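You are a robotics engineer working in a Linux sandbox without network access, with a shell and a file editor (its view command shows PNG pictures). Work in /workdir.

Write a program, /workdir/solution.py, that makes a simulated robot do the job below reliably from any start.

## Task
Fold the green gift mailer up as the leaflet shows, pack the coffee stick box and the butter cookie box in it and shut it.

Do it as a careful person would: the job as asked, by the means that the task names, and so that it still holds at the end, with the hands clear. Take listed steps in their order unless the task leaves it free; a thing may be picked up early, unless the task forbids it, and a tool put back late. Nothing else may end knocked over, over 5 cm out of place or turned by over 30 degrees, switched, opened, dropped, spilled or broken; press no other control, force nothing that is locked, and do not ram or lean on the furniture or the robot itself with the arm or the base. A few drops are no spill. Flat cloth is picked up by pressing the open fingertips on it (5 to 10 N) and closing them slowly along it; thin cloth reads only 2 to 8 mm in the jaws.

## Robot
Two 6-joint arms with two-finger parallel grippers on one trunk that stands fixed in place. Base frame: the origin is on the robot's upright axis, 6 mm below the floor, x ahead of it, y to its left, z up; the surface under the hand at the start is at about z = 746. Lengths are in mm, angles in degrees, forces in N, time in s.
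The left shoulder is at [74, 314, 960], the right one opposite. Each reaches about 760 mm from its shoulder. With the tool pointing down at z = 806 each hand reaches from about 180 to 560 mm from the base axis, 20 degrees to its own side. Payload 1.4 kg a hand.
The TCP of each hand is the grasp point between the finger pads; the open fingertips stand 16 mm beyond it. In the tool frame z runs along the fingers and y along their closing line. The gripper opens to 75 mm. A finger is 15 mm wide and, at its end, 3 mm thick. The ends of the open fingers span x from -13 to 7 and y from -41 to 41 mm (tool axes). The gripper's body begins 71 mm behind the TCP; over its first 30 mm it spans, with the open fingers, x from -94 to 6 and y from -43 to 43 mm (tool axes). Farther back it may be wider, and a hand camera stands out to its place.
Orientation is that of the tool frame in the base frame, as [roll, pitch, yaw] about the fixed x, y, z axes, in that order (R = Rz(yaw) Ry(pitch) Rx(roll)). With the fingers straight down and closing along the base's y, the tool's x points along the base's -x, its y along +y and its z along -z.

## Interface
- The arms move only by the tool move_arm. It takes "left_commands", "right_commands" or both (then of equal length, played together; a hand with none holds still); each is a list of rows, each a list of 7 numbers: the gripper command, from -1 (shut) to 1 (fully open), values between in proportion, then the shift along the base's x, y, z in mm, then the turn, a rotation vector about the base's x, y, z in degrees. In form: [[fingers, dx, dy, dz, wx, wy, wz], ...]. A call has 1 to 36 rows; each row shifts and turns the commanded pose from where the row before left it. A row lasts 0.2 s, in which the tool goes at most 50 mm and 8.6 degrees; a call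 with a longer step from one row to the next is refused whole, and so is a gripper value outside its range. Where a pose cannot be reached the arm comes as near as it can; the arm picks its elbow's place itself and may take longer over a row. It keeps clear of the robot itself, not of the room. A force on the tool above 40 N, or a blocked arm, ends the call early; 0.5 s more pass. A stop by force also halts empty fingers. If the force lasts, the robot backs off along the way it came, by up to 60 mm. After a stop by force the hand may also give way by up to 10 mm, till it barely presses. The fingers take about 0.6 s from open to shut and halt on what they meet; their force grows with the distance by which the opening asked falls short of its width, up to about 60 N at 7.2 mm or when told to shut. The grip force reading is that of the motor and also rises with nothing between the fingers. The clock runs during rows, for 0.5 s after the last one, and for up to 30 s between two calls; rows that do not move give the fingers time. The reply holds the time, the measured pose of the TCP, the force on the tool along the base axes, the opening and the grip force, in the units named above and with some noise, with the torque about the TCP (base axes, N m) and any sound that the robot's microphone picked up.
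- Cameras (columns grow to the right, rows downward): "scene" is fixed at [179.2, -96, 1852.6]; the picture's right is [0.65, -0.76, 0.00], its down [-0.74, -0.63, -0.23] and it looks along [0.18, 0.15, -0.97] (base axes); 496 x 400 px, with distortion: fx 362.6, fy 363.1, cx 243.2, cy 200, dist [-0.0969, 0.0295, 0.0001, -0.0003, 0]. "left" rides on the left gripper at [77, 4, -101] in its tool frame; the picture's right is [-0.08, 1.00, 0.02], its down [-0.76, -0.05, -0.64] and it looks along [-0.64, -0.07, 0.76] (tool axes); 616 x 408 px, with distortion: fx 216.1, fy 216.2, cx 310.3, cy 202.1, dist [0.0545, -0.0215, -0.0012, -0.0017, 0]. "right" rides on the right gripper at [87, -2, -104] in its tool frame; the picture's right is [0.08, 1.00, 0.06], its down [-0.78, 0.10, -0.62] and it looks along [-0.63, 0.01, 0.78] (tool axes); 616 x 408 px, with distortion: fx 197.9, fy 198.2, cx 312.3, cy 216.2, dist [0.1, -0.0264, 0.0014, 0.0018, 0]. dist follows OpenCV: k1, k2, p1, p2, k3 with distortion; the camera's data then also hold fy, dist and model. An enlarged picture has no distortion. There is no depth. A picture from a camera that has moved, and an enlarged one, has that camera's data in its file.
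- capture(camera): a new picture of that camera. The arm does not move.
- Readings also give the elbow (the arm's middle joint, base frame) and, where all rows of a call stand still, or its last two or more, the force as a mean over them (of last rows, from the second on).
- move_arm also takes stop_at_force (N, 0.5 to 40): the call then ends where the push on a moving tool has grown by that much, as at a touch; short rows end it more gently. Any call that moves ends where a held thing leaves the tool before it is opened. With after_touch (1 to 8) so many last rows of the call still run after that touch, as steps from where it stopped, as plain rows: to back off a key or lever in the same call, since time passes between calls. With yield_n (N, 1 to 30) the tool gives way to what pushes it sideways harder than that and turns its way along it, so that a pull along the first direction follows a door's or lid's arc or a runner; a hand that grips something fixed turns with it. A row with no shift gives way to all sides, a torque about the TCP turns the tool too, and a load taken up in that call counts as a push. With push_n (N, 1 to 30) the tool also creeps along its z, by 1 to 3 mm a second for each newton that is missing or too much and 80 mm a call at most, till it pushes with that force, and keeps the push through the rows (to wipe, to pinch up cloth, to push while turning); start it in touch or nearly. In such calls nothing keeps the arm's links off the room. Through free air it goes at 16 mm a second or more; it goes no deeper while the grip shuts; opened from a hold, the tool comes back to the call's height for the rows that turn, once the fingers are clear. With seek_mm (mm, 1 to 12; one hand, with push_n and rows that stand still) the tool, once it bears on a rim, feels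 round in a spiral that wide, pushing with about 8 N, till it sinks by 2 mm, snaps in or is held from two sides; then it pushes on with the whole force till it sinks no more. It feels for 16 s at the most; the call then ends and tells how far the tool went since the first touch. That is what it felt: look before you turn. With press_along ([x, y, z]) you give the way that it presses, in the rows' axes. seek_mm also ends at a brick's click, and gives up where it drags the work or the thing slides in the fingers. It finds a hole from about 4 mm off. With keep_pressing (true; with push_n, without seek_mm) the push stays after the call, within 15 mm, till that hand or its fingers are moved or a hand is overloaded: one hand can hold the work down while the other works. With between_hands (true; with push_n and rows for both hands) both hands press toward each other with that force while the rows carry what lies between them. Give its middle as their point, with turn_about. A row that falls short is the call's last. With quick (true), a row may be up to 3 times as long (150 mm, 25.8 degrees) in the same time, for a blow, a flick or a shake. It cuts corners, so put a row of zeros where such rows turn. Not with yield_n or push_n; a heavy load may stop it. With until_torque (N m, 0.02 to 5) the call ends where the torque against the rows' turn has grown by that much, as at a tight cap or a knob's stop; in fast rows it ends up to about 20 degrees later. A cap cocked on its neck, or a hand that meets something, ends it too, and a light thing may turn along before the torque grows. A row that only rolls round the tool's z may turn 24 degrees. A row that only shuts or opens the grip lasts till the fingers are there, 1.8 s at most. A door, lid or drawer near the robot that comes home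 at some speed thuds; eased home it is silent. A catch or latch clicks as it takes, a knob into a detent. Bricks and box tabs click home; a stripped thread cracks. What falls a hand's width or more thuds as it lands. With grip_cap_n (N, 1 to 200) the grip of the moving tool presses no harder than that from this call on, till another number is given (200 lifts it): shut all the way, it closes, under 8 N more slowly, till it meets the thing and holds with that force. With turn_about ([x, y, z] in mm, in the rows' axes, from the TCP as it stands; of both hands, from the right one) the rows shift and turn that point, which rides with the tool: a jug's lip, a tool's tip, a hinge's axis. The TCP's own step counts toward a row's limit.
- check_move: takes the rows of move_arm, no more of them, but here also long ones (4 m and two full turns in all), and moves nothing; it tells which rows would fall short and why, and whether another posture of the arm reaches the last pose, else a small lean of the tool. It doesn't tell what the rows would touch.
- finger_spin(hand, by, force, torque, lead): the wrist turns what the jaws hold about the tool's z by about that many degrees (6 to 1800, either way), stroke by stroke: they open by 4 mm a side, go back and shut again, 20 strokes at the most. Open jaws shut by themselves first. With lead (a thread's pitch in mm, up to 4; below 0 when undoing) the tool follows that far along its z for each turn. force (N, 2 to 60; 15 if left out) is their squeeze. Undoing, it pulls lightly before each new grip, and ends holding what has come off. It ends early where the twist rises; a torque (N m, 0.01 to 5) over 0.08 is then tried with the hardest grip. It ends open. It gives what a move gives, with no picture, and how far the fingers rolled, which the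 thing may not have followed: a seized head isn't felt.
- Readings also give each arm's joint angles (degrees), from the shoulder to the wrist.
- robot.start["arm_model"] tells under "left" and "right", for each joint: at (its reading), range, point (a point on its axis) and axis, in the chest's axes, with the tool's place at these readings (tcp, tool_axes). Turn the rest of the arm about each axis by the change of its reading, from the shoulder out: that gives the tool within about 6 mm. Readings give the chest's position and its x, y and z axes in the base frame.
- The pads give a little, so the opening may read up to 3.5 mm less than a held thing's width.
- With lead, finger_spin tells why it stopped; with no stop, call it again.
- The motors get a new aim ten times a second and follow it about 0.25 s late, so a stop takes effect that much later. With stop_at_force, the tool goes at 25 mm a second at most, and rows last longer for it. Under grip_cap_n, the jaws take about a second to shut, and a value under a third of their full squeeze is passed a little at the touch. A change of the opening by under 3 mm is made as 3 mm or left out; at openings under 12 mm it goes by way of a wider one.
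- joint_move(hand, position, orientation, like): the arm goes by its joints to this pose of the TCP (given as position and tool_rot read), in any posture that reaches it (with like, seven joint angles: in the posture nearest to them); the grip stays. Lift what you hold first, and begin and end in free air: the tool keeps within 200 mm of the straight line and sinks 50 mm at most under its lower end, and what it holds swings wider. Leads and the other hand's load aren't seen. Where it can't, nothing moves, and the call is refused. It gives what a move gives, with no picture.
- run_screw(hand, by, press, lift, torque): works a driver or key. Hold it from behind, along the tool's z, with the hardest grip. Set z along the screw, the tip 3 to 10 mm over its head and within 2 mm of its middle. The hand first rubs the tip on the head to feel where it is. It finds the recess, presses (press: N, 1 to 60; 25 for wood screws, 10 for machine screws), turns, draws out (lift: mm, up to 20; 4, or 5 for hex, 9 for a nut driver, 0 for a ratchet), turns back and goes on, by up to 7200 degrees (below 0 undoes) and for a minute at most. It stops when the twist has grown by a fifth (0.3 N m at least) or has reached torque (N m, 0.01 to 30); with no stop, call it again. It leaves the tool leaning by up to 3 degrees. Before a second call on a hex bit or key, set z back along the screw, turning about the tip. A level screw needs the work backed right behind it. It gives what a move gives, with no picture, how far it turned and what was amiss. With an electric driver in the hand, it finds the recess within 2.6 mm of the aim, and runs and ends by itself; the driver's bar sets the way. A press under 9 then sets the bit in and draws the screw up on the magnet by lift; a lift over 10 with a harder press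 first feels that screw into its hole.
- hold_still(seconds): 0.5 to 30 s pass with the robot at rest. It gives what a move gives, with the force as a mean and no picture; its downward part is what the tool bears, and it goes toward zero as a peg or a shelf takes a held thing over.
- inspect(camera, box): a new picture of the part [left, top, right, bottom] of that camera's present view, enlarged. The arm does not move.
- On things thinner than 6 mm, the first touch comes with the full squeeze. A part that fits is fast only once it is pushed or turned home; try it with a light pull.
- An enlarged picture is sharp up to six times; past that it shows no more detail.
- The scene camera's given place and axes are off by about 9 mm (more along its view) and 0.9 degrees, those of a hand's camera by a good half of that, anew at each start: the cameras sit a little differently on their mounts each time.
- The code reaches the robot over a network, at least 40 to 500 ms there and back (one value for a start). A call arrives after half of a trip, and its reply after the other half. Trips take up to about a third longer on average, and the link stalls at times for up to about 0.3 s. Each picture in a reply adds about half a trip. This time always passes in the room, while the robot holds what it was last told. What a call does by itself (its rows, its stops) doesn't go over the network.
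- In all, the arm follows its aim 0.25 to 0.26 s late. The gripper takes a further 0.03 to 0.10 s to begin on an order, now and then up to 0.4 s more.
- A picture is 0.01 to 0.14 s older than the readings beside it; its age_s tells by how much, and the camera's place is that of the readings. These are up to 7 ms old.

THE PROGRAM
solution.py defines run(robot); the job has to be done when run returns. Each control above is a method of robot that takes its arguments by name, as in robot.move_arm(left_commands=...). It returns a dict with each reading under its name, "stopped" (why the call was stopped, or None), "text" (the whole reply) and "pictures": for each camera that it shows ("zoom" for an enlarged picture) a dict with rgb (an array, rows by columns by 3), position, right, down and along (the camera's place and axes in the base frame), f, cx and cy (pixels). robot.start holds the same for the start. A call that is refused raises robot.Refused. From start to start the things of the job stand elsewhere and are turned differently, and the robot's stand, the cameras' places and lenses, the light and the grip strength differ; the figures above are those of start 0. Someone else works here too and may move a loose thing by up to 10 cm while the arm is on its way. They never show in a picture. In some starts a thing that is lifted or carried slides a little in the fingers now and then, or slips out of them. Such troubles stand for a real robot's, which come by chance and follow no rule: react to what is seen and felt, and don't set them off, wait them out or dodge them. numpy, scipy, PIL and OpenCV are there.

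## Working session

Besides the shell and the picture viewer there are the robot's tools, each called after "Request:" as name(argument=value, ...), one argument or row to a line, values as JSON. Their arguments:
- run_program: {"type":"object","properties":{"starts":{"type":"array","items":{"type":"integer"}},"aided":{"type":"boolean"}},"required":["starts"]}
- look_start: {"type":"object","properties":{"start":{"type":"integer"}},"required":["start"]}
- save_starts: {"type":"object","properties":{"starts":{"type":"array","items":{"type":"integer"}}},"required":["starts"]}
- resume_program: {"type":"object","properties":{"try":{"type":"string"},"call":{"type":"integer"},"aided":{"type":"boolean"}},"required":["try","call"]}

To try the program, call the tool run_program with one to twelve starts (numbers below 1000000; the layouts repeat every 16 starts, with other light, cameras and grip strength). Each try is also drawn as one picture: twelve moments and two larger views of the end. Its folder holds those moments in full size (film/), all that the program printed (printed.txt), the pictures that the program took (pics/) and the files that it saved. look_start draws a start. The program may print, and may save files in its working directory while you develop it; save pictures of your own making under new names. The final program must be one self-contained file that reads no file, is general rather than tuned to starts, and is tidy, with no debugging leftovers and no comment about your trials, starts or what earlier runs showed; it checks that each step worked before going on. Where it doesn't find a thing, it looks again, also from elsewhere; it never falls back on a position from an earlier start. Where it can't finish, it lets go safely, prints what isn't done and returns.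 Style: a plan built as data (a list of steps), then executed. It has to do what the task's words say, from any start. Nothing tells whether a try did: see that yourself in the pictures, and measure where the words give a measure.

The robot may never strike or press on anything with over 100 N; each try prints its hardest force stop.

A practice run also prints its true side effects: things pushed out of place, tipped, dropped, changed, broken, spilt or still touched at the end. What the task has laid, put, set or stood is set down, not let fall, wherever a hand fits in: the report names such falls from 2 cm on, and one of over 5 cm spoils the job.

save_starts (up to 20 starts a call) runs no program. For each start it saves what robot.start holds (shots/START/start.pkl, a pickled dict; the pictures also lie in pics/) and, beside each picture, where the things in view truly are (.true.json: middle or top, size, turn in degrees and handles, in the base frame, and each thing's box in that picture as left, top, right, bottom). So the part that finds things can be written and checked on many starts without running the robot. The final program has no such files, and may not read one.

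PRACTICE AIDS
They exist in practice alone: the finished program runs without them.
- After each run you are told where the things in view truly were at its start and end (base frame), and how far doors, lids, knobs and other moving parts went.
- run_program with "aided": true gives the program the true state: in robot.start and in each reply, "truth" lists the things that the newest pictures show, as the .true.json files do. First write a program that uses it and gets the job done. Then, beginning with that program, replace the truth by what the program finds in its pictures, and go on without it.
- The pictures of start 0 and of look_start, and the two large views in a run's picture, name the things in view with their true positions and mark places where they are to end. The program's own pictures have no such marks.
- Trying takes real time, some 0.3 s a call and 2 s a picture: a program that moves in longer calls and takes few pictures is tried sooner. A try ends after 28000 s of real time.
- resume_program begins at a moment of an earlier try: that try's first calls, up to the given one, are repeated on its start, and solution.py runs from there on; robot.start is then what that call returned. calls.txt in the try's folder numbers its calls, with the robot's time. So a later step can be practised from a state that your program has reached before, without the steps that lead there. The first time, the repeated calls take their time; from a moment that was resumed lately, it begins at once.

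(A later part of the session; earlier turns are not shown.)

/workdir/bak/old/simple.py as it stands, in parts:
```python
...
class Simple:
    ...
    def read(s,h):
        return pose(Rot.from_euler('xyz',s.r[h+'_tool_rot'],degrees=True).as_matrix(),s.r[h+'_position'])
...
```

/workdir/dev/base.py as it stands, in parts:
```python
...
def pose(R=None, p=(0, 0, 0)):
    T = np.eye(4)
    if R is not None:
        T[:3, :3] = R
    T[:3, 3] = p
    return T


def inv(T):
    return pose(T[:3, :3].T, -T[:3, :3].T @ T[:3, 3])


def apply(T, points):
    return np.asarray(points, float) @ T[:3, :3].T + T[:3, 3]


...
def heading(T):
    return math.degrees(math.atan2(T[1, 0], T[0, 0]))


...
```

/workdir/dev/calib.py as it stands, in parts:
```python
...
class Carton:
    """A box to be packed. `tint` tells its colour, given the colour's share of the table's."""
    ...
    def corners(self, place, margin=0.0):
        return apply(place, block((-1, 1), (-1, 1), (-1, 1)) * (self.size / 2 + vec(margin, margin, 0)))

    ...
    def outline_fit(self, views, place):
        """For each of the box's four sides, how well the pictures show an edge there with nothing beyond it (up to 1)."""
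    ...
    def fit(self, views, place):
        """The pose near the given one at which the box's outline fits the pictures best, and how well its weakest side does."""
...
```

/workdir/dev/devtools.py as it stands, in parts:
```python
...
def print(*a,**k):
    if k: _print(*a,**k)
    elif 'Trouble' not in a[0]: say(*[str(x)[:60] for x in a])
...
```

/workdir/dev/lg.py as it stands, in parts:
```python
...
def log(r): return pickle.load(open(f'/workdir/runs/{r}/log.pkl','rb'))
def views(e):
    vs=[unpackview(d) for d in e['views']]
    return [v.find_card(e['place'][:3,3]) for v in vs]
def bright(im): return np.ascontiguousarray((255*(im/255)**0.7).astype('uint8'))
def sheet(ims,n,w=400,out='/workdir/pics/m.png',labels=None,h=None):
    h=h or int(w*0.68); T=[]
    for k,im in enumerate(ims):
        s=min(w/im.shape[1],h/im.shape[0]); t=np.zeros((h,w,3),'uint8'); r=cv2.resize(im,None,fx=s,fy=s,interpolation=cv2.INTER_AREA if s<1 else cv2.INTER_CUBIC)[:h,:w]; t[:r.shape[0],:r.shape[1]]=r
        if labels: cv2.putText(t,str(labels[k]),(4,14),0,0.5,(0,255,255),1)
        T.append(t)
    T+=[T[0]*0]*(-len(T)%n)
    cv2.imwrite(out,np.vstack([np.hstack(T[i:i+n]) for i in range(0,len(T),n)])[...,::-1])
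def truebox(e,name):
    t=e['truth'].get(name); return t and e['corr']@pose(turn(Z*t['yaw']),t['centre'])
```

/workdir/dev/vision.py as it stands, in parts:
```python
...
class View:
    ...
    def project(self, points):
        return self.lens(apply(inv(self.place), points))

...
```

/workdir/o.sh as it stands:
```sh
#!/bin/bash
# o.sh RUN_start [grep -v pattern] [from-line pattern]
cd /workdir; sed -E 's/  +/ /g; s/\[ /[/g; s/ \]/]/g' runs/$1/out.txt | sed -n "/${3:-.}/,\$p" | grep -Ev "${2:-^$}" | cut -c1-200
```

```bash
cd /workdir && cat dev/lg.py v.py; cat /tmp/b1.py; ls runs | tail -12; ls runs/049_start9 | head -80; ./o.sh 049_start9 'fol|cal |draw' | tail -130
```

```text
# helpers for run logs
exec(open('/workdir/dev/off.py').read())
_say=say; exec(open('/workdir/dev/devtools.py').read()); say=print=_print
def log(r): return pickle.load(open(f'/workdir/runs/{r}/log.pkl','rb'))
def views(e):
    vs=[unpackview(d) for d in e['views']]
    return [v.find_card(e['place'][:3,3]) for v in vs]
def bright(im): return np.ascontiguousarray((255*(im/255)**0.7).astype('uint8'))
def sheet(ims,n,w=400,out='/workdir/pics/m.png',labels=None,h=None):
    h=h or int(w*0.68); T=[]
    for k,im in enumerate(ims):
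        s=min(w/im.shape[1],h/im.shape[0]); t=np.zeros((h,w,3),'uint8'); r=cv2.resize(im,None,fx=s,fy=s,interpolation=cv2.INTER_AREA if s<1 else cv2.INTER_CUBIC)[:h,:w]; t[:r.shape[0],:r.shape[1]]=r
        if labels: cv2.putText(t,str(labels[k]),(4,14),0,0.5,(0,255,255),1)
        T.append(t)
    T+=[T[0]*0]*(-len(T)%n)
    cv2.imwrite(out,np.vstack([np.hstack(T[i:i+n]) for i in range(0,len(T),n)])[...,::-1])
def truebox(e,name):
    t=e['truth'].get(name); return t and e['corr']@pose(turn(Z*t['yaw']),t['centre'])
# v.py NCOL WIDTH RUN:n[,n..][:cam] ...  pictures recorded at these calls
exec(open('/workdir/dev/lg.py').read())
ims,L=[],[]
for a in sys.argv[3:]:
    r,ns,*c=a.split(':')
    for e in log(r):
        if str(e['n']) in ns.split(',') or e['tag'] in ns.split(','):
            for k,d in enumerate(e['views']):
                if not c or str(k) in c[0]: ims.append(bright(unpackview(d).rgb)); L.append(f"{r.split('start')[1]} {e['n']} {e['tag']}")
sheet(ims,int(sys.argv[1]),int(sys.argv[2]),labels=L)
exec(open('/workdir/dev/lg.py').read())
import glob
CS=[Carton('coffee stick box',(125,46,19),brown),Carton('butter cookie box',(115,44,19),yellow)]
last=[]
def say(*a): last[:]=a
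def err(P,Q): return np.r_[apply(inv(P),Q[:3,3])[:2],(heading(Q)-heading(P)+90)%180-90]
np.set_printoptions(precision=2)
for r in sorted(sum([glob.glob(f'/workdir/runs/{a}') for a in sys.argv[1:] if a!='s'],[])):
    r=r.split('/')[-1]; seen=0
    for e in log(r):
        if e['tag']=='survey' and not seen:
            vs=views(e); seen=1
            for c in CS:
                out=[]
                for V in [vs]+[[v] for v in vs]:
                    ok=c.find(V,742.5); Q=pose(turn(Z*last[3]),last[2]); d=err(truebox(e,c.name),Q)
                    out.append(f"{'+' if ok else '-'}{np.linalg.norm(d):.0f}({last[4]:.2f},{last[5]:.2f})")
                print(r,c.name[:3],*out)
        if e['tag']=='carton':
            c=[c for c in CS if c.name==e['more'][0]][0]; vs=views(e); Q,sc=c.fit(vs,e['more'][1]); P=truebox(e,c.name)
            print(r,e['n'],c.name[:3],err(P,Q) if P is not None else None,c.outline_fit(vs,Q),'false',np.array([c.fit(vs,e['more'][1]@pose(p=d))[1] for d in ((30,0,0),(-30,0,0),(0,25,0),(50,50,0))]))
if 's' in sys.argv:
  for m in range(48):
    st,_,_=layout(m); _,P0,T=layout(m%16)
    class R: start=st
    b=Body(R); v=b.cameras['scene']
    for a in b.arms.values(): v.block(a.pieces(a.tool)+[SHOULDER_BEAM],5)
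    P,sc=spot_blank(v); sh,_=fit_to_blank(v,P); out=[]
    for c in CS:
        t=T.get(c.name)
        if not t: continue
        B=P@inv(P0)@pose(turn(Z*t['yaw']),t['centre'])
        if v.shows(v.project(c.corners(B,10))[None]).all():
            ok=c.find([v],742.5); d=err(B,pose(turn(Z*last[3]),last[2])); out.append(f"{c.name[:3]}{'+' if ok else '-'}{np.linalg.norm(d):.0f}({last[4]:.2f},{last[5]:.2f})")
    print(m,*out,end=' | ')
048_start0
048_start2
048_start7
048_start9
049_start0
049_start11
049_start12
049_start2
049_start3
049_start34
049_start4
049_start9
calls.txt
ck_1.pkl
ck_106.pkl
ck_126.pkl
ck_185.pkl
ck_240.pkl
ck_25.pkl
ck_263.pkl
ck_284.pkl
ck_305.pkl
ck_328.pkl
ck_349.pkl
ck_370.pkl
ck_390.pkl
ck_429.pkl
ck_454.pkl
ck_47.pkl
ck_478.pkl
ck_5.pkl
ck_502.pkl
ck_525.pkl
ck_563.pkl
ck_58.pkl
ck_603.pkl
ck_697.pkl
ck_743.pkl
ck_76.pkl
ck_77.pkl
ck_770.pkl
ck_797.pkl
ck_829.pkl
ck_864.pkl
ck_881.pkl
ck_919.pkl
film
film.png
log.pkl
out.txt
pics
printed.txt
solution.py
[109] blank scene 0.9 [394.2 -5.8 744.] -7.3
[109] off [-12. 8.4 7.3]
[125] blank scene 0.92 [387.2 0.2 744.] -2.45
[125] off [-5. 2.4 2.4]
[126] STEP 7 calibrate the left arm try 1 time 194.2 real 208
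[161] eyes [0. 0. 0.] [1.6 0.3 -2.] [-0.8 -0.3 0.9]
[161] misfits [1.6 2.1 1.9 3.3 3.9 1.7 2. 2.8 2.7 1.3 2.5]
[169] TOUCH left 0.75 arm [2. -1.5 -1.6] cam [2.1 -1.2 -1.2]
[179] TOUCH left 0.81 arm [0.6 -1.1 -1.3] cam [-0.2 -1.5 -0.9]
[184] blank scene 0.89 [387.3 0.3 744.] -2.44
[185] STEP 8 calibrate the right arm try 1 time 285.6 real 289
[218] eyes [0. 0. 0.] [-0.8 0.5 1.] [2.4 -0.3 -3.1]
[218] misfits [1.3 2.6 2.6 1. 1.8 2.5 3.6 3.3 1. 1.7 2.5]
[224] TOUCH right 0.82 arm [-0.9 -0.6 -1.2] cam [-0.9 -0.5 -0.6]
[234] TOUCH right 0.85 arm [1.6 1.1 -1.4] cam [1.5 1.1 -0.7]
[239] blank scene 0.89 [387.1 0.3 744.] -2.46
[240] STEP 9 lift the edge of the left back ear try 1 time 374.8 real 377
[250] caught 13.6 [-6.3 6.3 -4.7] [-5.7 71.3 -6.8]
[252] PEEK caught moved [-0.1 2. 0. -0.] tilt 0 
[253] tilted -6.1 [-5.9 6.2 -3.3] [-4.8 40. 26.9]
[255] PEEK tilted moved [-0.1 1. 0. 0.2] tilt 0 Lbe=4
[262] LOOK 0.92 moved [0.4 0.6 0.3] err [0.4 -0.1 0. 0.1] Lbe 4/4
[263] STEP 9 lift the edge of the left back ear try 2 time 405.3 real 411
[271] caught 12.33 [-3.6 7.5 -4.3] [-3.1 71.3 -6.5]
[273] PEEK caught moved [0.1 1.4 0. 0.] tilt 0 
[274] tilted -3.87 [-3.8 13.9 -2.7] [-3.3 48.8 29.6]
[276] PEEK tilted moved [-0.4 -2.5 0. 0.5] tilt 0 Lbe=50
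[283] LOOK 0.92 moved [0.2 -5.4 0.2] err [-0.2 0.2 0. 0.1] Lbe 23/22
[284] STEP 10 lift the edge of the right back ear try 1 time 433.2 real 443
[292] caught 13.6 [-4.2 -6.5 -4.3] [-3.7 -71.6 -6.2]
[294] PEEK caught moved [0.1 -2.2 0. -0.2] tilt 0 
[295] tilted -6.1 [-2.7 -6.9 -2.6] [-1.9 -41. 27.4]
[297] PEEK tilted moved [0.1 -1.9 0. -0.5] tilt 0 Rbe=3
[304] LOOK 0.92 moved [0.5 -1.5 -0.4] err [0.8 -0.3 0. 0.1] Rbe 3/3
[305] STEP 10 lift the edge of the right back ear try 2 time 459.6 real 475
[315] caught 13.09 [-3.7 -6.5 -4.1] [-2.5 -71. -6.]
[317] PEEK caught moved [-0.4 -2. 0. -0.2] tilt 0 
[318] tilted -4.51 [-3.1 -13.8 -1.5] [-2.5 -48.3 30.3]
[320] PEEK tilted moved [-1.1 3.2 0. -0.5] tilt 0 Rbe=47
[327] LOOK 0.88 moved [-0.6 4.5 -0.2] err [0.4 -0.7 0. 0.1] Rbe 22/21
[328] STEP 11 lift the edge of the front wall try 1 time 488.9 real 511
[336] caught 4.9 [-7.4 -1.4 -2.9] [-77.1 -0.7 -4.9]
[338] PEEK caught moved [-1.6 0.7 0. -0.2] tilt 0 
[339] tilted -7.5 [-6.9 -0.6 -2.3] [-53.8 -0.3 30.5]
[341] PEEK tilted moved [-1.5 0.7 0. -0.1] tilt 0 
[348] LOOK 0.88 moved [-1.1 0.6 0.1] err [0.1 0. 0. -0.] front 2/nan
[349] STEP 11 lift the edge of the front wall try 2 time 518.4 real 544
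[357] caught 4.59 [-6.8 -2. -2.6] [-76.2 -1.5 -4.8]
[359] PEEK caught moved [-1.3 0.1 0. -0.1] tilt 0 
[360] tilted -5.61 [-6.3 -1.5 -2.3] [-54.6 -1.5 31.9]
[362] PEEK tilted moved [0.5 -0.1 0. -0.1] tilt 0 front=11
[369] LOOK 0.88 moved [0.5 -0.1 0.2] err [-0.7 0.6 0. 0.2] front 11/nan
[370] STEP 11 lift the edge of the front wall try 3 time 546.7 real 578
[377] caught -0.88 [-13.1 -2.6 -3.] [-76.1 -2.6 -5.]
[379] PEEK caught moved [-1.9 -0.4 0. -0.2] tilt 0 
[380] tilted -3.58 [-10.1 -1.2 -2.3] [-59.2 -1.8 32.8]
[382] PEEK tilted moved [-1.9 -0.4 0. -0.2] tilt 0 front=50
[389] LOOK 0.87 moved [-1.1 -0.7 0.1] err [-0.2 -0. 0. 0.2] front 23/nan
[416] PEEK over moved [0.3 0. 0. -0.1] tilt 0 front=160 Lfe=-74 Rfe=-74
[428] LOOK 0.87 moved [0.7 -0.7 -0.] err [-0.2 0.1 0. 0.] front 90/93 Lfe -37/-39 Rfe -37/-39
[438] pinched 2.2
[453] LOOK 0.88 moved [-4.1 -2.8 -1.1] err [-0.4 -0.3 0. 0.1] front 88/87 Lfe 27/27
[462] pinched 1.9
[477] LOOK 0.88 moved [-4.5 -3.1 -1.] err [-0.1 -0.6 0. 0.1] front 88/87 Lfe 94/92
[486] pinched 2.2
[501] LOOK 0.88 moved [-0.2 1.4 0.3] err [-0.2 -0.3 0. 0.1] front 87/88 Rfe 38/36
[509] pinched 1.9
[524] LOOK 0.87 moved [-8.7 4.5 4.7] err [-0. -0.1 0. 0.2] front 87/nan Rfe 88/89
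[550] PEEK over moved [0.8 0.7 0. 0.1] tilt 0 Lbe=172
[562] LOOK 0.88 moved [0.5 0.4 -0.] err [-0.3 -0.3 0. 0.] Lbe 101/102
[590] PEEK over moved [0.5 0.3 0. -0.1] tilt 0 Rbe=172
[602] LOOK 0.89 moved [0.1 0.2 0.1] err [-0.4 0.2 0. 0.2] Rbe 103/102
[603] STEP 17 raise and lock the left side wall try 1 time 910.7 real 1084
[610] pinched 1.9
[617] LOOK 0.85 moved [-0.6 1. 0.1] err [0. 0.9 0. 0.3] back 24/26 lid 3/0
[623] pinched 1.9
[632] LOOK 0.83 moved [2.1 -2.1 1.4] err [0.3 -1.2 -1. 0.1] back 60/61 lid 2/0
[640] pinched 2.2
[649] LOOK 0.72 moved [-1.1 1. 0.8] err [-1.1 0.5 -1. 0.2] back 86/88 lid 2/0
[659] PEEK rocked moved [1.8 -1.9 11. 0.4] tilt 6 Router=6
[679] PEEK curled moved [1.6 -2.7 0. 1.1] tilt 0 Lbe=93 Louter=90 Ltop=99 Linner=48
[681] seat 20 4 60 2 14.9 [-12.2 78.6 26.8]
[682] seat 20 8 60 2 12.2 [-12.2 79.5 27.3]
[683] seat 20 10 60 2 11.9 [-12.2 79.4 27.7]
[684] seat 20 10 60 2 11.9 [-12.3 79.7 27.5]
[686] seat 10 0 60 2 8.6 [-11.7 82.1 26.4]
[687] seat 10 0 15 8 8.9 [-12. 82.9 25.9]
[688] NOTE None {'heard': 'click, click'}
[689] seat 10 0 15 16 9.2 [-12.8 83.2 24.6]
[691] seat 10 0 60 4 8.6 [-11.6 82.8 25.5]
[696] LOOK 0.61 moved [2.5 -4.2 0.3] err [1.6 -1.6 -1. 0.2] lid -2/0
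[697] STEP 18 raise and lock the right side wall try 1 time 1041.1 real 1383
[704] PEEK rocked moved [1.3 1.9 8. 0.3] tilt 5 
[724] PEEK curled moved [1.6 1.1 0. 0.5] tilt 0 Rfe=91 Rbe=91 Router=90 Rtop=99 Rinner=43
[726] seat 20 4 60 2 14.9 [-12.7 -80.6 29.2]
[727] seat 20 8 60 2 12.4 [-12.2 -82.3 30.]
[728] seat 20 10 60 2 11.9 [-12.2 -83. 29.8]
[729] seat 20 10 60 2 11.9 [-12.2 -83. 29.7]
[731] seat 10 0 60 2 8.6 [-12.6 -83.8 29.]
[732] seat 10 0 15 8 8.9 [-13.5 -83.5 28.2]
[733] NOTE None {'heard': 'click, click'}
[734] seat 10 0 15 16 9.2 [-13.9 -84.4 26.7]
[736] seat 10 0 60 4 8.6 [-12.5 -84.2 27.9]
[742] LOOK 0.7 moved [2.8 1.5 0.8] err [0.5 0.2 0. 0.3] lid 0/nan
[743] STEP 19 pack the coffee box try 1 time 1099.3 real 1530
[748] BOX coffee 0.64 [35.5 353. 8.] err [-0.1 -2.3 0. 0.3] 0
[753] load 44.8
[754] load 44.8
[755] load 44.8
[758] load 44.8
[764] BOX coffee 0.56 [4.5 -3. 11.] err [3.7 1.8 0. -0.2] 0
[769] LOOK 0.71 moved [-4.1 0.5 0.4] err [0.7 0.7 0. 0.3] lid 1/nan
[770] STEP 20 pack the cookie box try 1 time 1142.5 real 1584
[775] BOX butter 0.43 [-121.4 -404. 8.] err [-2.1 -0.5 0. -0.7] 0
[778] load 42.1
[779] load 42.1
[780] load 42.1
[785] load 42.1
[791] BOX butter 0.53 [9.5 3. 30.] err [-3.2 1.8 0. -0.2] 0
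[796] LOOK 0.7 moved [0.4 -1.2 -0.1] err [1.1 -0.5 0. 0.2] lid 1/nan
[805] pinched 2.2
[828] LOOK 0.74 moved [2. -0.5 0.2] err [-0.3 -1.1 0. 0.1] lid -0/-1 tuck 2/1 Lwing 94/95
[842] pinched 1.9
[863] LOOK 0.75 moved [4. 0.9 0.2] err [1.6 -0.7 0. -0.] lid 1/-0 tuck 1/1 Rwing 95/96
[880] LOOK 0.72 moved [-0.5 1. -0.] err [1. 0.4 0. 0.] lid 2/2 tuck 39/40
[881] STEP 24 shut the lid try 1 time 1329.5 real 1949
[903] PEEK tucked moved [-0.4 -0.3 0. -0.3] tilt 0 lid=65 tuck=114
[918] LOOK 0.73 moved [1. 0.8 -0.] err [1.8 0.5 0. 0.1] lid 89/nan tuck 86/nan
[919] STEP 25 take the hands away try 1 time 1380.8 real 2054
[920] END real 2056
```

View /workdir/runs/049_start9/film.png

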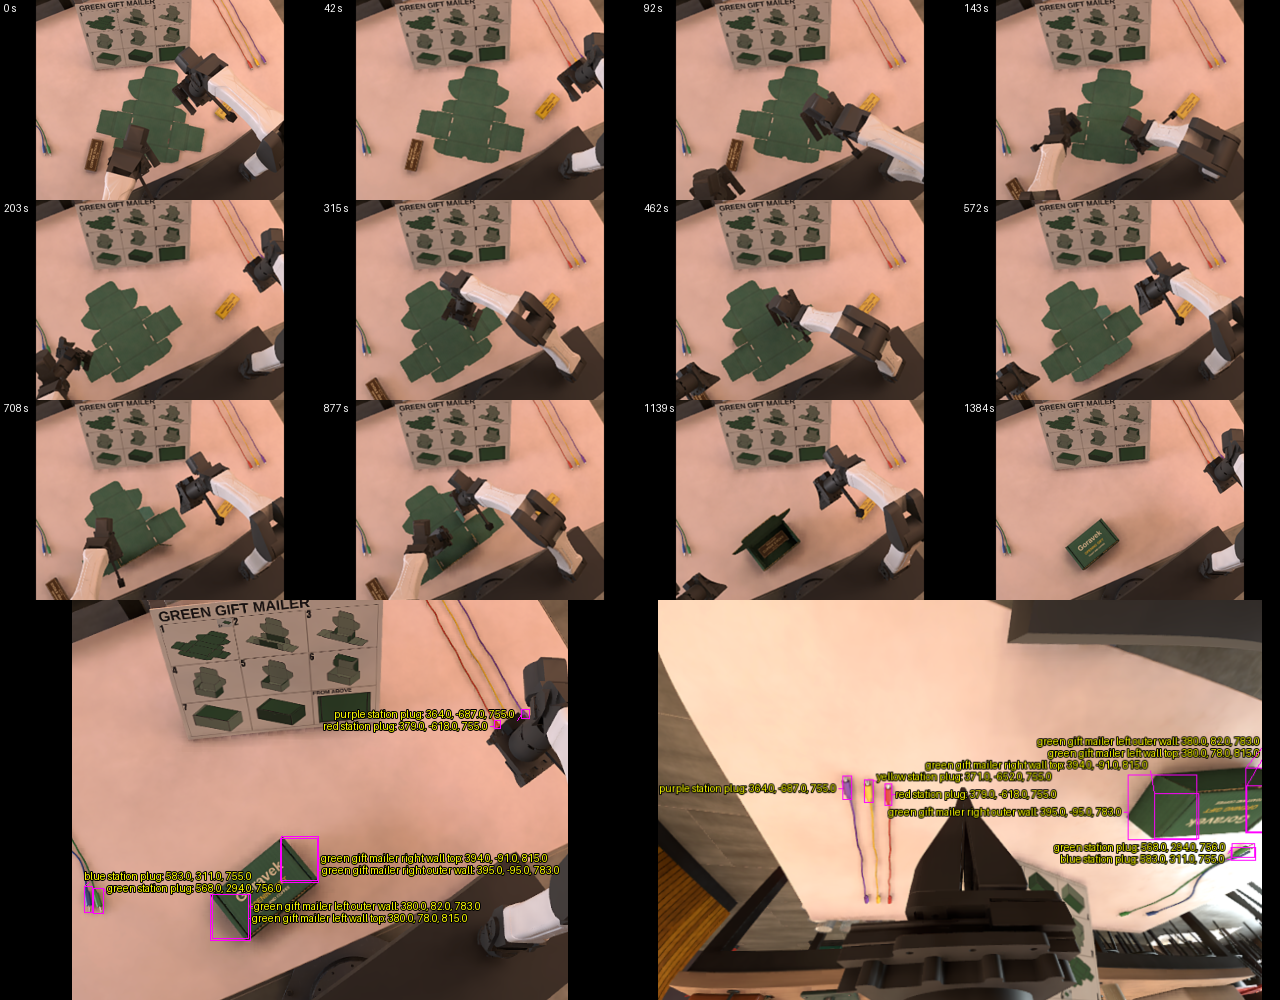

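```bash
cd /workdir && ./o.sh 049_start3 'cal |draw' 'STEP 17' | head -120; cat runs/049_start9/printed.txt | tail
```

```text
[540] STEP 17 raise and lock the left side wall try 1 time 662.5 real 820
[550] pinched 2.2
[557] LOOK 0.87 moved [-0.4 -0.2 -0.1] err [-1.4 0.2 0. -0.] back 25/26 lid 3/0
[566] pinched 2.2
[575] LOOK 0.81 moved [0.9 1.7 1.1] err [-0.5 0.2 0. -0.] back 60/61 lid 1/0
[583] pinched 2.2
[592] LOOK 0.78 moved [-0.7 -0.5 -0.1] err [-1.1 0.3 0. -0.2] back 86/87 lid 1/0
[599] fol [-15. 203. 11.3] [3.8 3.7 -0.1] 0.69 0.0
[601] PEEK rocked moved [2.3 -1.4 10. 0.6] tilt 6 Router=6
[604] fol [-15. 195.1 33.3] [3. 3.9 -2.1] 1.08 0.0
[606] fol [-15. 180.3 56.6] [2. -0.4 1.4] 1.95 0.0
[607] fol [-15. 163.8 73.1] [1.5 -2.2 2.5] 1.98 13.8
[608] fol [-15. 144.9 86.2] [0.5 -0.2 0.6] 1.7 45.4
[609] fol [-15. 123.9 94.2] [0.8 -0.8 2.] 1.87 73.9
[610] fol [-15. 102.2 96.7] [0.4 0.8 0.] 1.97 73.9
[611] fol [-15. 81.2 94.1] [-2.9 2.2 -5.5] 2.51 73.9
[612] fol [-15. 62.4 86.7] [-1.5 8. -7.6] 1.55 73.9
[613] fol [-15. 52.5 81.1] [-1.5 9.4 -7.3] 0.59 65.6
[614] fol [-15. 44.6 77.9] [1.4 3.4 -2.9] -0.4 50.6
[615] fol [-15. 42. 69.1] [2.1 2.4 -1.1] -0.68 50.6
[616] fol [-15. 41.3 58.9] [3. 1.2 1.8] -0.56 50.6
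[617] fol [-15. 43.5 47.3] [3.6 -1.2 4.7] -0.04 47.4
[618] fol [-15. 48.7 36.5] [4.2 -3. 4.4] 1.16 40.6
[619] fol [-15. 56.7 27.3] [5.8 -5.3 5.4] 2.37 33.0
[621] PEEK curled moved [1.4 -5.5 0. 1.8] tilt 0 Lbe=94 Louter=90 Ltop=98 Linner=44
[623] seat 20 4 60 2 14.1 [-9.7 76. 29.8]
[624] seat 20 8 60 2 12.2 [-9.6 76.8 30.5]
[625] seat 20 10 60 2 12.2 [-9.6 76.8 30.5]
[626] seat 20 10 60 2 12.2 [-9.6 76.8 30.5]
[628] seat 10 0 60 2 9.9 [-10.4 77.6 29.5]
[629] seat 10 0 15 8 9.6 [-10.9 78.2 28.5]
[631] seat 10 0 15 16 9.6 [-12. 78.1 27.1]
[632] seat 10 0 11 18 10.2 [-12.8 79. 21.1]
[633] seat 10 0 20 20 9.6 [-13.2 79.1 19.4]
[635] seat 10 0 60 4 8.6 [-9.8 78.7 22.2]
[640] LOOK 0.64 moved [1.3 -4.5 1.6] err [0.3 0.6 -1. 0.4] tilt 1 back 81/82 Louter 93/90 Ltop 62/72 Linner 107/108
[641] STEP 17 raise and lock the left side wall try 2 time 769.2 real 1050
[641] STOPPED
[641] END real 1050
```

```bash
cd /workdir && for s in 0 2 12 34; do echo == $s; ./o.sh 049_start$s | grep -E 'seat|curled|heard'; done; python3 v.py 3 520 049_start3:621,640
```

```text
== 0
[771] PEEK curled moved [-4.9 -6.5 0. 4.9] tilt 0 Lbe=93 Louter=90 Ltop=99 Linner=54 Rfe=95 Rbe=75
[773] seat 20 4 60 2 9.1 [-11.8 79.9 25.7]
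[774] seat 10 0 60 2 8.7 [-9.8 81.5 25.5]
[775] seat 10 0 15 8 9.0 [-10. 82.3 24.7]
[777] seat 10 0 15 16 9.1 [-10.9 82.3 23.3]
[778] NOTE None {'heard': 'click, click'}
[778] seat 10 0 11 18 9.4 [-11.2 82.4 22.2]
[780] seat 10 0 60 4 8.8 [-9.6 82.1 24.1]
[815] PEEK curled moved [-0.5 4.5 0. 0.3] tilt 0 Rbe=91 Router=90 Rtop=99 Rinner=44
[817] seat 20 4 60 2 14.7 [-10.8 -77.5 29.6]
[818] seat 20 8 60 2 12.2 [-10.8 -79.1 30.1]
[819] seat 20 10 60 2 12.0 [-10.9 -79.1 30.2]
[820] seat 20 10 60 2 12.0 [-10.9 -79.1 30.2]
[822] seat 10 0 60 2 8.6 [-10.3 -80.9 29.5]
[823] seat 10 0 15 8 9.0 [-11.1 -80.9 29.1]
[824] NOTE None {'heard': 'click, click'}
[825] seat 10 0 15 16 9.2 [-12.3 -80.9 27.4]
[827] seat 10 0 60 4 8.7 [-10.5 -81.3 28.1]
== 2
== 12
[637] PEEK curled moved [2.5 -7.5 0. 1.9] tilt 0 Lfe=90 Lbe=94 Louter=90 Ltop=98 Linner=46 Rfe=94 Rbe=74
[639] seat 20 4 60 2 14.5 [-6.8 75.5 29.9]
[640] seat 20 8 60 2 12.4 [-6.5 76.5 30.3]
[641] seat 20 10 60 2 12.7 [-6.5 76.4 30.4]
[642] seat 20 10 60 2 12.7 [-6.6 76.5 30.4]
[644] seat 10 0 60 2 9.4 [-7.1 77.7 29.4]
[645] seat 10 0 15 8 9.7 [-7.7 78.2 28.3]
[647] NOTE None {'heard': 'click, click'}
[647] seat 10 0 15 16 9.4 [-8.8 78.5 25.8]
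[649] seat 10 0 60 4 9.2 [-6.6 78.6 27.9]
[682] PEEK curled moved [0. 0.3 0. -0.4] tilt 0 Rbe=92 Router=90 Rtop=99 Rinner=45
[684] seat 20 4 60 2 13.8 [-12.5 -80. 29.2]
[685] seat 20 8 60 2 11.3 [-11.8 -82.2 29.5]
[686] seat 20 10 60 2 11.0 [-11.8 -82.3 29.3]
[687] seat 20 10 60 2 11.0 [-11.8 -82.3 29.3]
[689] seat 10 0 60 2 8.5 [-12. -82.7 28.6]
[690] seat 10 0 15 8 9.0 [-12.6 -82.9 28.2]
[691] NOTE None {'heard': 'click, click'}
[692] seat 10 0 15 16 9.2 [-13.3 -82.7 24.]
[694] seat 10 0 60 4 8.5 [-11.4 -83.5 25.]
== 34
[699] PEEK curled moved [-2.2 -5.2 0. 2.] tilt 0 Lbe=94 Louter=90 Ltop=98 Linner=48 Rbe=73
[701] seat 20 4 60 2 13.4 [-10.7 77.3 28.8]
[702] seat 20 8 60 2 11.7 [-11.1 78. 29.1]
[703] seat 20 10 60 2 12.2 [-10.9 77.8 29.3]
[704] seat 20 10 60 2 12.2 [-11. 77.9 29.2]
[706] seat 10 0 60 2 8.8 [-9.9 80.7 28.1]
[707] seat 10 0 15 8 9.1 [-10.5 80.9 28.]
[708] NOTE None {'heard': 'click, click'}
[709] seat 10 0 15 16 9.1 [-11. 81.7 26.7]
[711] seat 10 0 60 4 8.8 [-9.8 81.2 26.8]
[744] PEEK curled moved [1.4 2.4 0. 0.5] tilt 0 Rbe=91 Router=90 Rtop=99 Rinner=48
[746] seat 20 4 60 2 15.0 [-11.3 -80.5 29.1]
[747] seat 20 8 60 2 12.3 [-11.8 -81.5 29.2]
[748] seat 20 10 60 2 12.0 [-11.8 -81.9 29.2]
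[749] seat 20 10 60 2 12.0 [-11.8 -81.9 29.2]
[751] seat 10 0 60 2 8.5 [-11.8 -83.4 28.5]
[752] seat 10 0 15 8 9.1 [-11.9 -83.9 27.6]
[753] NOTE None {'heard': 'click, click'}
[754] seat 10 0 15 16 9.1 [-13.3 -84. 25.5]
[756] seat 10 0 60 4 8.6 [-12.1 -83.2 27.3]
```

View /workdir/pics/m.png

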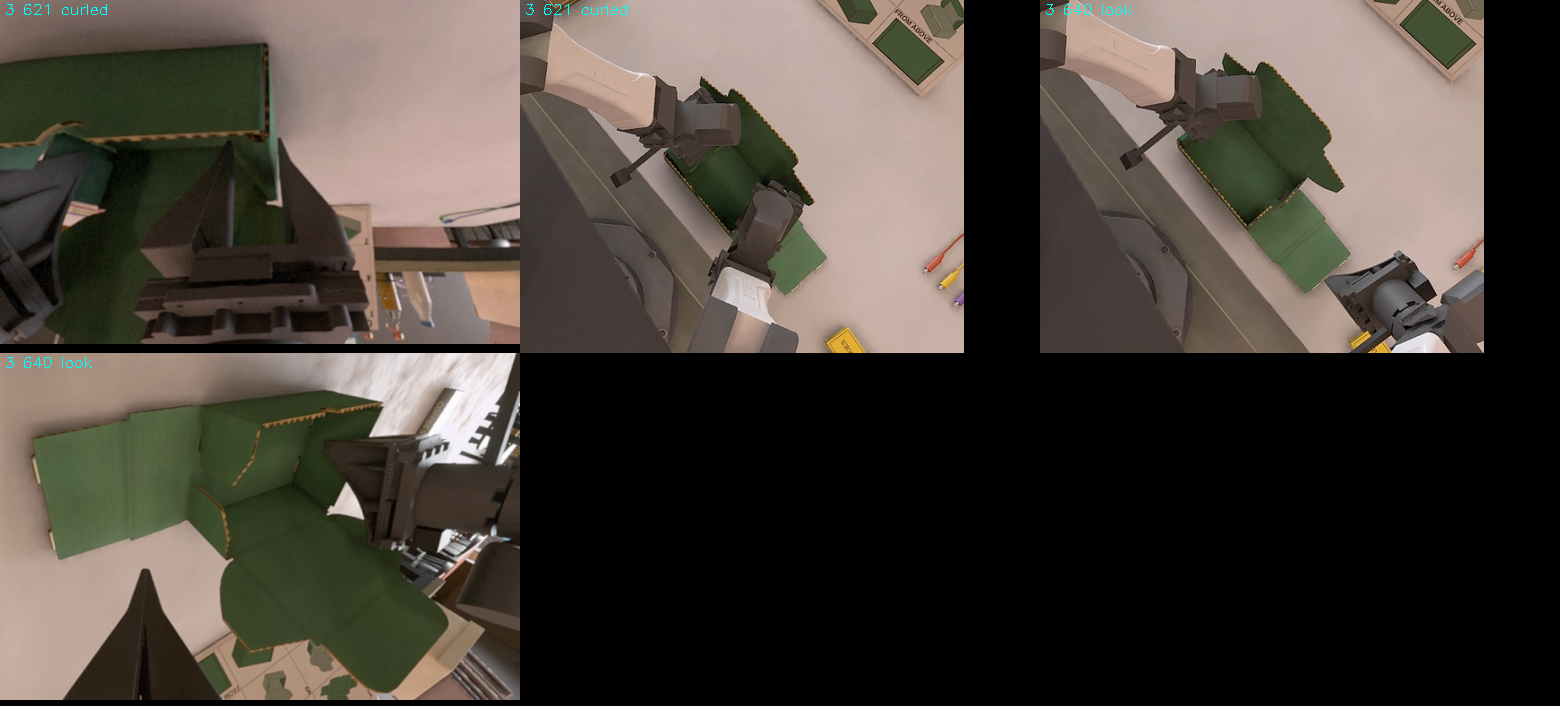

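```bash
cd /workdir && for s in 0 2 3 12 34; do echo == $s; ./o.sh 049_start$s | grep -E 'TOUCH|caught [-0-9]|tilted [-0-9]|PEEK tilted' | sed -E 's/^\[[0-9]+\] //; s/ cam .*//; s/PEEK tilted moved//; s/tilt 0//' | paste -sd' ' | sed -E 's/ (caught)/\n\1/g'; done
```

```text
== 0
TOUCH left 0.83 arm [0.6 -1.1 -2.8] TOUCH left 0.0 arm [2.4 -1. -3.1] TOUCH right 0.86 arm [-0.1 2.3 -0.9] TOUCH right 0.79 arm [-1.6 1.2 -0.9]
caught 13.2 [-5.6 4.5 -5.4] [-5.2 69.1 -7.4] tilted -4.4 [-4.7 7.9 -4.1] [-4.1 42.6 27.7]  [-0.8 -0.6 0. 0.4]  Lbe=9
caught 13.95 [-3.2 4.3 -5.5] [-2.5 69.3 -7.5] tilted -4.25 [-2.8 11.7 -3.] [-2.4 46.2 28.6]  [-2.3 -4.3 0. 0.5]  Lbe=54
caught 12.79 [-4.4 -6.1 -4.4] [-3.8 -70.4 -6.3] tilted -5.91 [-3.5 -6.8 -3.4] [-2.7 -41.1 26.6]  [-0.9 -0.4 0. -0.3]  
caught 12.79 [-4.5 -6.7 -4.6] [-4.5 -71. -6.5] tilted -6.71 [-3.5 -7.1 -3.4] [-3.1 -40.6 26.2]  [-0.8 -1. 0. -0.]  
caught 8.58 [-4.7 -9.5 -4.7] [-4.6 -69.6 -6.5] tilted -4.22 [-3.8 -13.9 -2.9] [-3.3 -48.6 29.3]  [-0.4 2.9 0. -0.1]  Rbe=46
caught 7.29 [-3.4 -4.5 -2.9] [-75.4 -4.9 -7.6] tilted -4.61 [-4.9 -3. -2.7] [-54.2 -2.5 31.9]  [-0.5 0.9 0. 0.3]  front=6
caught 8.75 [-4.1 -3.5 -2.9] [-76.7 -3.7 -7.] tilted -5.85 [-6.3 -1.4 -3.2] [-53.6 -1. 30.5]  [1.5 0.2 0. 0.3]  front=5
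caught 5.97 [-6.6 -3.1 -2.5] [-76.7 -2.4 -4.5] tilted -6.53 [-6.4 -2.9 -2.4] [-53.6 -2.2 30.6]  [-0.7 0.3 0. 0.2]  
caught 8.22 [-5.7 -2.4 -2.7] [-77.7 -1.6 -4.7] tilted -2.78 [-9.3 -1.9 -1.9] [-58.9 -1.9 33.5]  [-1.4 0.3 0. 0.2]  front=44
== 2

== 3
TOUCH left 0.77 arm [0.6 -0.5 -2.6] TOUCH left 0.8 arm [-0.2 -1.6 -2.8] TOUCH right 0.75 arm [0.4 1.2 -1.1] TOUCH right 0.82 arm [0.1 -0.4 -1.5]
caught 12.1 [-5.9 4.3 -7.1] [-5.3 67.9 -9.2] tilted -7.1 [-5.1 10.6 -4.4] [-4.5 43.4 25.5]  [0.7 0.2 0. 1.]  Lbe=14
caught 14.1 [-5.8 -4.7 -4.6] [-5.1 -70.3 -7.] tilted -4.2 [-3.9 -13.7 -2.6] [-3.4 -48.3 29.7]  [0.5 0.5 0. -0.4]  Rbe=46
caught -1.2 [-13.5 -3.3 -3.1] [-77.1 -2.8 -4.3] tilted -3.7 [-9.7 -3.4 -3.1] [-59.5 -2.7 32.4]  [-0.9 0.6 0. 0.]  front=37
caught 3.59 [-10.4 -4.4 -3.3] [-77.6 -3.8 -4.6] tilted -3.51 [-10.3 -4.1 -2.5] [-59.3 -3.9 32.2]  [-1.2 -1.1 0. -0.1]  front=50
== 12
TOUCH left 0.85 arm [-0.3 -0.3 -1.] TOUCH left 0.85 arm [-0.4 0.2 -0.8] TOUCH right 0.87 arm [0.1 0.9 -1.3] TOUCH right 0.9 arm [-0. 0.9 -1.3]
caught 13.5 [-5.4 5.8 -6.2] [-4.3 70.7 -7.8] tilted -6.1 [-4.8 4.8 -4.5] [-4.1 39.1 25.3]  [-0.2 1.9 0. 0.7]  Lbe=4
caught 5.93 [-8. 12.7 -5.7] [-7.5 70.1 -7.3] tilted -4.87 [-6.1 15.7 -2.4] [-5.2 50.3 28.9]  [0.3 0.6 0. 0.8]  Lbe=48
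caught 13.9 [-4.2 -4.1 -4.] [-3.5 -69.5 -6.7] tilted -4.0 [-2.3 -14.4 -1.9] [-2. -48.7 30.9]  [0.2 0.2 0. -0.4]  Rbe=48
caught -0.7 [-12.4 -3.4 -3.5] [-76.5 -2.4 -4.4] tilted -4.6 [-10. -3.1 -3.6] [-58.6 -2.7 31.9]  [-1.5 -0.2 0. 0.1]  
caught -0.31 [-12.8 -2.2 -3.4] [-77.3 -1.4 -4.3] tilted -4.41 [-11. -2.3 -2.] [-60. -2. 33.4]  [-2.2 -0.3 0. 0.1]  front=40
== 34
TOUCH left 0.83 arm [1.4 0.8 -0.7] TOUCH left 0.88 arm [0.3 -2. -0.7] TOUCH right 0.74 arm [-0.9 0.6 -0.7] TOUCH right 0.81 arm [1.2 -0.1 -0.5]
caught 12.9 [-3.2 8.2 -2.8] [-2.7 72.6 -4.2] tilted -6.4 [-4.1 7.7 -2.1] [-3.1 41.7 27.5]  [1. 1. 0. 0.5]  
caught 10.09 [-5.2 10.2 -2.8] [-5.2 71.8 -4.3] tilted -4.71 [-7.1 15. -0.9] [-6.5 49.8 30.4]  [-0.1 -2.1 0. 0.3]  Lbe=44
caught 15.19 [-5.5 -4.6 -5.4] [-4.2 -71.3 -7.2] tilted -7.41 [-4.6 -5.6 -3.3] [-3.8 -38.8 25.6]  [0.4 -0.8 0. -0.4]  
caught 15.28 [-3.2 -4.6 -5.3] [-1.7 -71.3 -7.] tilted -4.22 [-2.3 -13.5 -2.1] [-1.7 -48.1 30.1]  [-0.1 2.7 0. -0.4]  Rbe=48
caught -1.21 [-13. -3.4 -2.9] [-76.6 -3.2 -4.9] tilted -5.61 [-10.2 -2.1 -2.5] [-58.3 -2.5 32.1]  [-1.7 0.8 0. -0.1]  
caught 1.68 [-10.9 -4.3 -3.1] [-77.3 -3.5 -5.] tilted -6.32 [-10.1 -3.5 -2.2] [-57.7 -2.9 31.8]  [-1.2 -0.5 0. -0.1]  front=8
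caught 3.84 [-9.5 -3. -3.1] [-77.5 -2.1 -4.9] tilted -3.06 [-7.4 -2.8 -1.8] [-57.4 -2.4 33.2]  [0.6 -0.5 0. 0.1]  front=39
```

```bash
cd /workdir && python3 v.py 3 520 049_start9:252,255,273,276,338,341:0
```

```text
(no output)
```

View /workdir/pics/m.png

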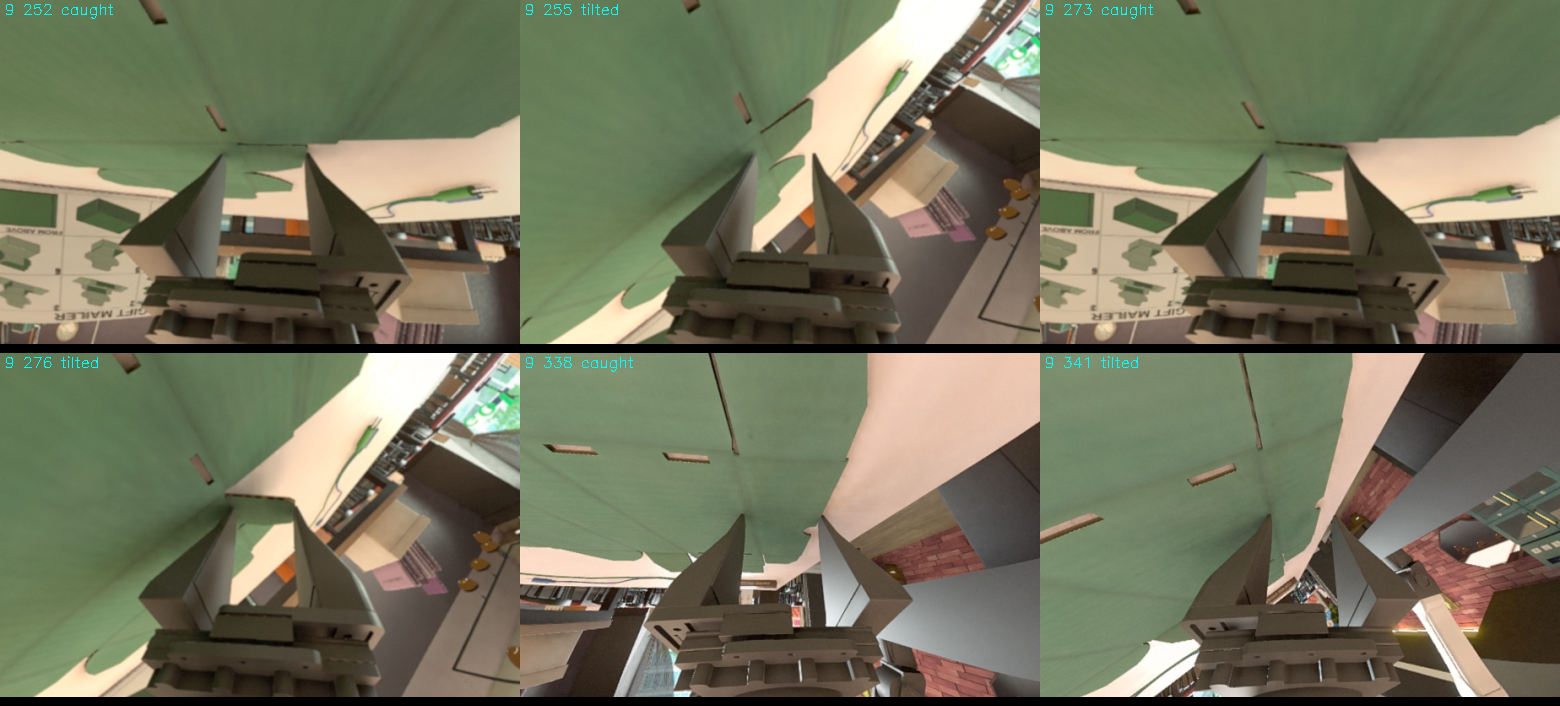

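```bash
cd /workdir && cat > /tmp/b2.py <<'E'
exec(open('/workdir/dev/lg.py').read())
import glob
CS=[Carton('coffee stick box',(125,46,19),brown),Carton('butter cookie box',(115,44,19),yellow)]
def err(P,Q): return np.r_[apply(inv(P),Q[:3,3]),(heading(Q)-heading(P)+90)%180-90]
np.set_printoptions(precision=2)
ims=[];L=[]
for r in sorted(sum([glob.glob(f'/workdir/runs/{a}') for a in sys.argv[1:] if a!='s'],[])):
    r=r.split('/')[-1]
    for e in log(r):
        if e['tag']=='carton':
            c=[c for c in CS if c.name==e['more'][0]][0]; vs=views(e); Q,sc=c.fit(vs,e['more'][1]); P=truebox(e,c.name)
            intray=np.linalg.norm(Q[:2,3]-e['place'][:2,3])<50
            print(r[9:],e['n'],c.name[:3],'T' if intray else ' ',err(P,Q).round(0) if P is not None else None,round(sc,2),c.outline_fit(vs,Q),'false',np.array([c.fit(vs,e['more'][1]@pose(p=d))[1] for d in ((40,0,0),(-40,0,0),(0,28,0),(50,50,0))]))
            v=vs[0]; im=bright(v.rgb); im[v.blocked>0]//=2
            px=v.project(c.corners(Q)); cv2.polylines(im,[cv2.convexHull(px.astype(np.float32)).astype(np.int32)],True,(255,0,0),1)
            lo=np.clip(px.min(0)-50,0,None).astype(int); hi=(px.max(0)+50).astype(int)
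            if intray or sc<0.3: ims.append(im[lo[1]:hi[1],lo[0]:hi[0]]); L.append(f"{r[9:]} {e['n']} {sc:.2f}")
sheet(ims[:18],6,260,labels=L,h=260)
E
python3 /tmp/b2.py '049*'
```

```text
0 84 but   [ 0. -1.  0.  0.] 0.47 [0.67 0.48 0.56 0.47] false [ 0.01  0.01 -0.01  0.01]
0 100 but   [-3. -1.  0.  1.] 0.51 [0.81 0.51 0.61 0.62] false [ 0.    0.    0.01 -0.04]
0 837 cof   [-2.  1.  0.  0.] 0.77 [0.85 0.77 0.81 0.82] false [ 0.04  0.01  0.04 -0.11]
0 854 cof T [-1. -1.  0.  0.] 0.55 [0.68 0.55 0.67 0.69] false [ 0.    0.22  0.07 -0.06]
0 865 but   [-1. -0.  0.  0.] 0.49 [0.79 0.6  0.54 0.49] false [ 0.02 -0.09 -0.01 -0.06]
0 882 but T [-5.  2.  0.  2.] -0.07 [ 0.72  0.28  0.57 -0.07] false [-0.05 -0.08  0.06 -0.27]
12 60 but   [1. 1. 0. 1.] 0.43 [0.55 0.77 0.43 0.55] false [-0.03 -0.01  0.05  0.  ]
12 71 but   [3. 2. 0. 0.] 0.43 [0.43 0.67 0.54 0.52] false [ 0.04 -0.02  0.03 -0.01]
12 704 cof   [-4. -2.  0. -1.] 0.7 [0.75 0.7  0.83 0.71] false [ 0.   -0.06  0.07  0.  ]
12 718 cof T [ 2. -1.  0. -0.] 0.01 [0.01 0.57 0.76 0.76] false [ 0.    0.05 -0.38 -0.1 ]
2 60 cof   [-9.  1.  0.  0.] 0.03 [0.03 0.79 0.76 0.55] false [ 0.06  0.   -0.04 -0.05]
2 80 cof   [-8. -0.  0.  0.] 0.27 [0.27 0.71 0.69 0.7 ] false [-0.04  0.   -0.02 -0.  ]
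2 92 cof   [ 3. -3.  0.  0.] -0.02 [ 0.84 -0.02  0.75  0.08] false [-0.06  0.    0.   -0.01]
3 62 cof   [ 1. -2.  0.  0.] 0.53 [0.71 0.81 0.73 0.53] false [ 0.01  0.    0.02 -0.03]
3 73 cof   [ 0. -2.  0.  0.] 0.59 [0.59 0.66 0.68 0.64] false [-0.07  0.    0.01 -0.04]
3 77 but   [ 0. -2.  0. -0.] 0.61 [0.7  0.7  0.61 0.65] false [-0.03  0.01  0.07 -0.01]
3 91 but   [-2. -2.  0. -0.] 0.61 [0.7  0.68 0.61 0.62] false [-0.09  0.    0.04  0.04]
34 61 cof   [-1. -2.  0. -0.] 0.74 [0.74 0.79 0.74 0.75] false [ 0.06 -0.02  0.12 -0.  ]
34 75 cof   [ 1. -3.  0. -0.] 0.58 [0.58 0.81 0.7  0.75] false [-0.04 -0.05 -0.05 -0.05]
34 79 but   [0. 3. 0. 1.] 0.5 [0.54 0.74 0.5  0.53] false [-0.03  0.01  0.04  0.  ]
34 92 but   [-0.  4.  0. -0.] 0.47 [0.47 0.76 0.66 0.6 ] false [ 0.    0.    0.03 -0.05]
34 768 cof   [-0. -0.  0.  0.] 0.6 [0.6  0.84 0.65 0.71] false [-0.02 -0.02  0.09 -0.07]
34 785 cof T [ 4.  0.  0. -0.] 0.32 [0.32 0.61 0.65 0.67] false [-0.46  0.07  0.08 -0.01]
34 796 but   [ 0.  0.  0. -0.] 0.54 [0.55 0.78 0.62 0.54] false [-0.04 -0.01  0.02 -0.03]
34 810 but T [ 4. -0.  0.  0.] 0.22 [0.64 0.63 0.7  0.22] false [ 0.03  0.   -0.05  0.09]
9 63 cof   [ 9. -0.  0.  0.] 0.56 [0.56 0.74 0.72 0.67] false [-0.02 -0.02 -0.   -0.02]
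9 75 cof   [-1. -2.  0.  1.] 0.63 [0.83 0.63 0.68 0.72] false [ 0.   -0.02  0.01 -0.03]
9 748 cof   [-0. -2.  0.  0.] 0.64 [0.82 0.71 0.64 0.71] false [ 0.01 -0.04  0.1   0.  ]
9 764 cof T [ 4.  2.  0. -0.] 0.56 [0.68 0.56 0.71 0.59] false [-0.03  0.17 -0.26 -0.06]
9 775 but   [-2. -0.  0. -1.] 0.43 [0.69 0.5  0.51 0.43] false [ 0.01  0.03  0.08 -0.04]
9 791 but T [-3.  2.  0. -0.] 0.53 [0.68 0.72 0.69 0.53] false [ 0.09  0.   -0.09 -0.05]
```

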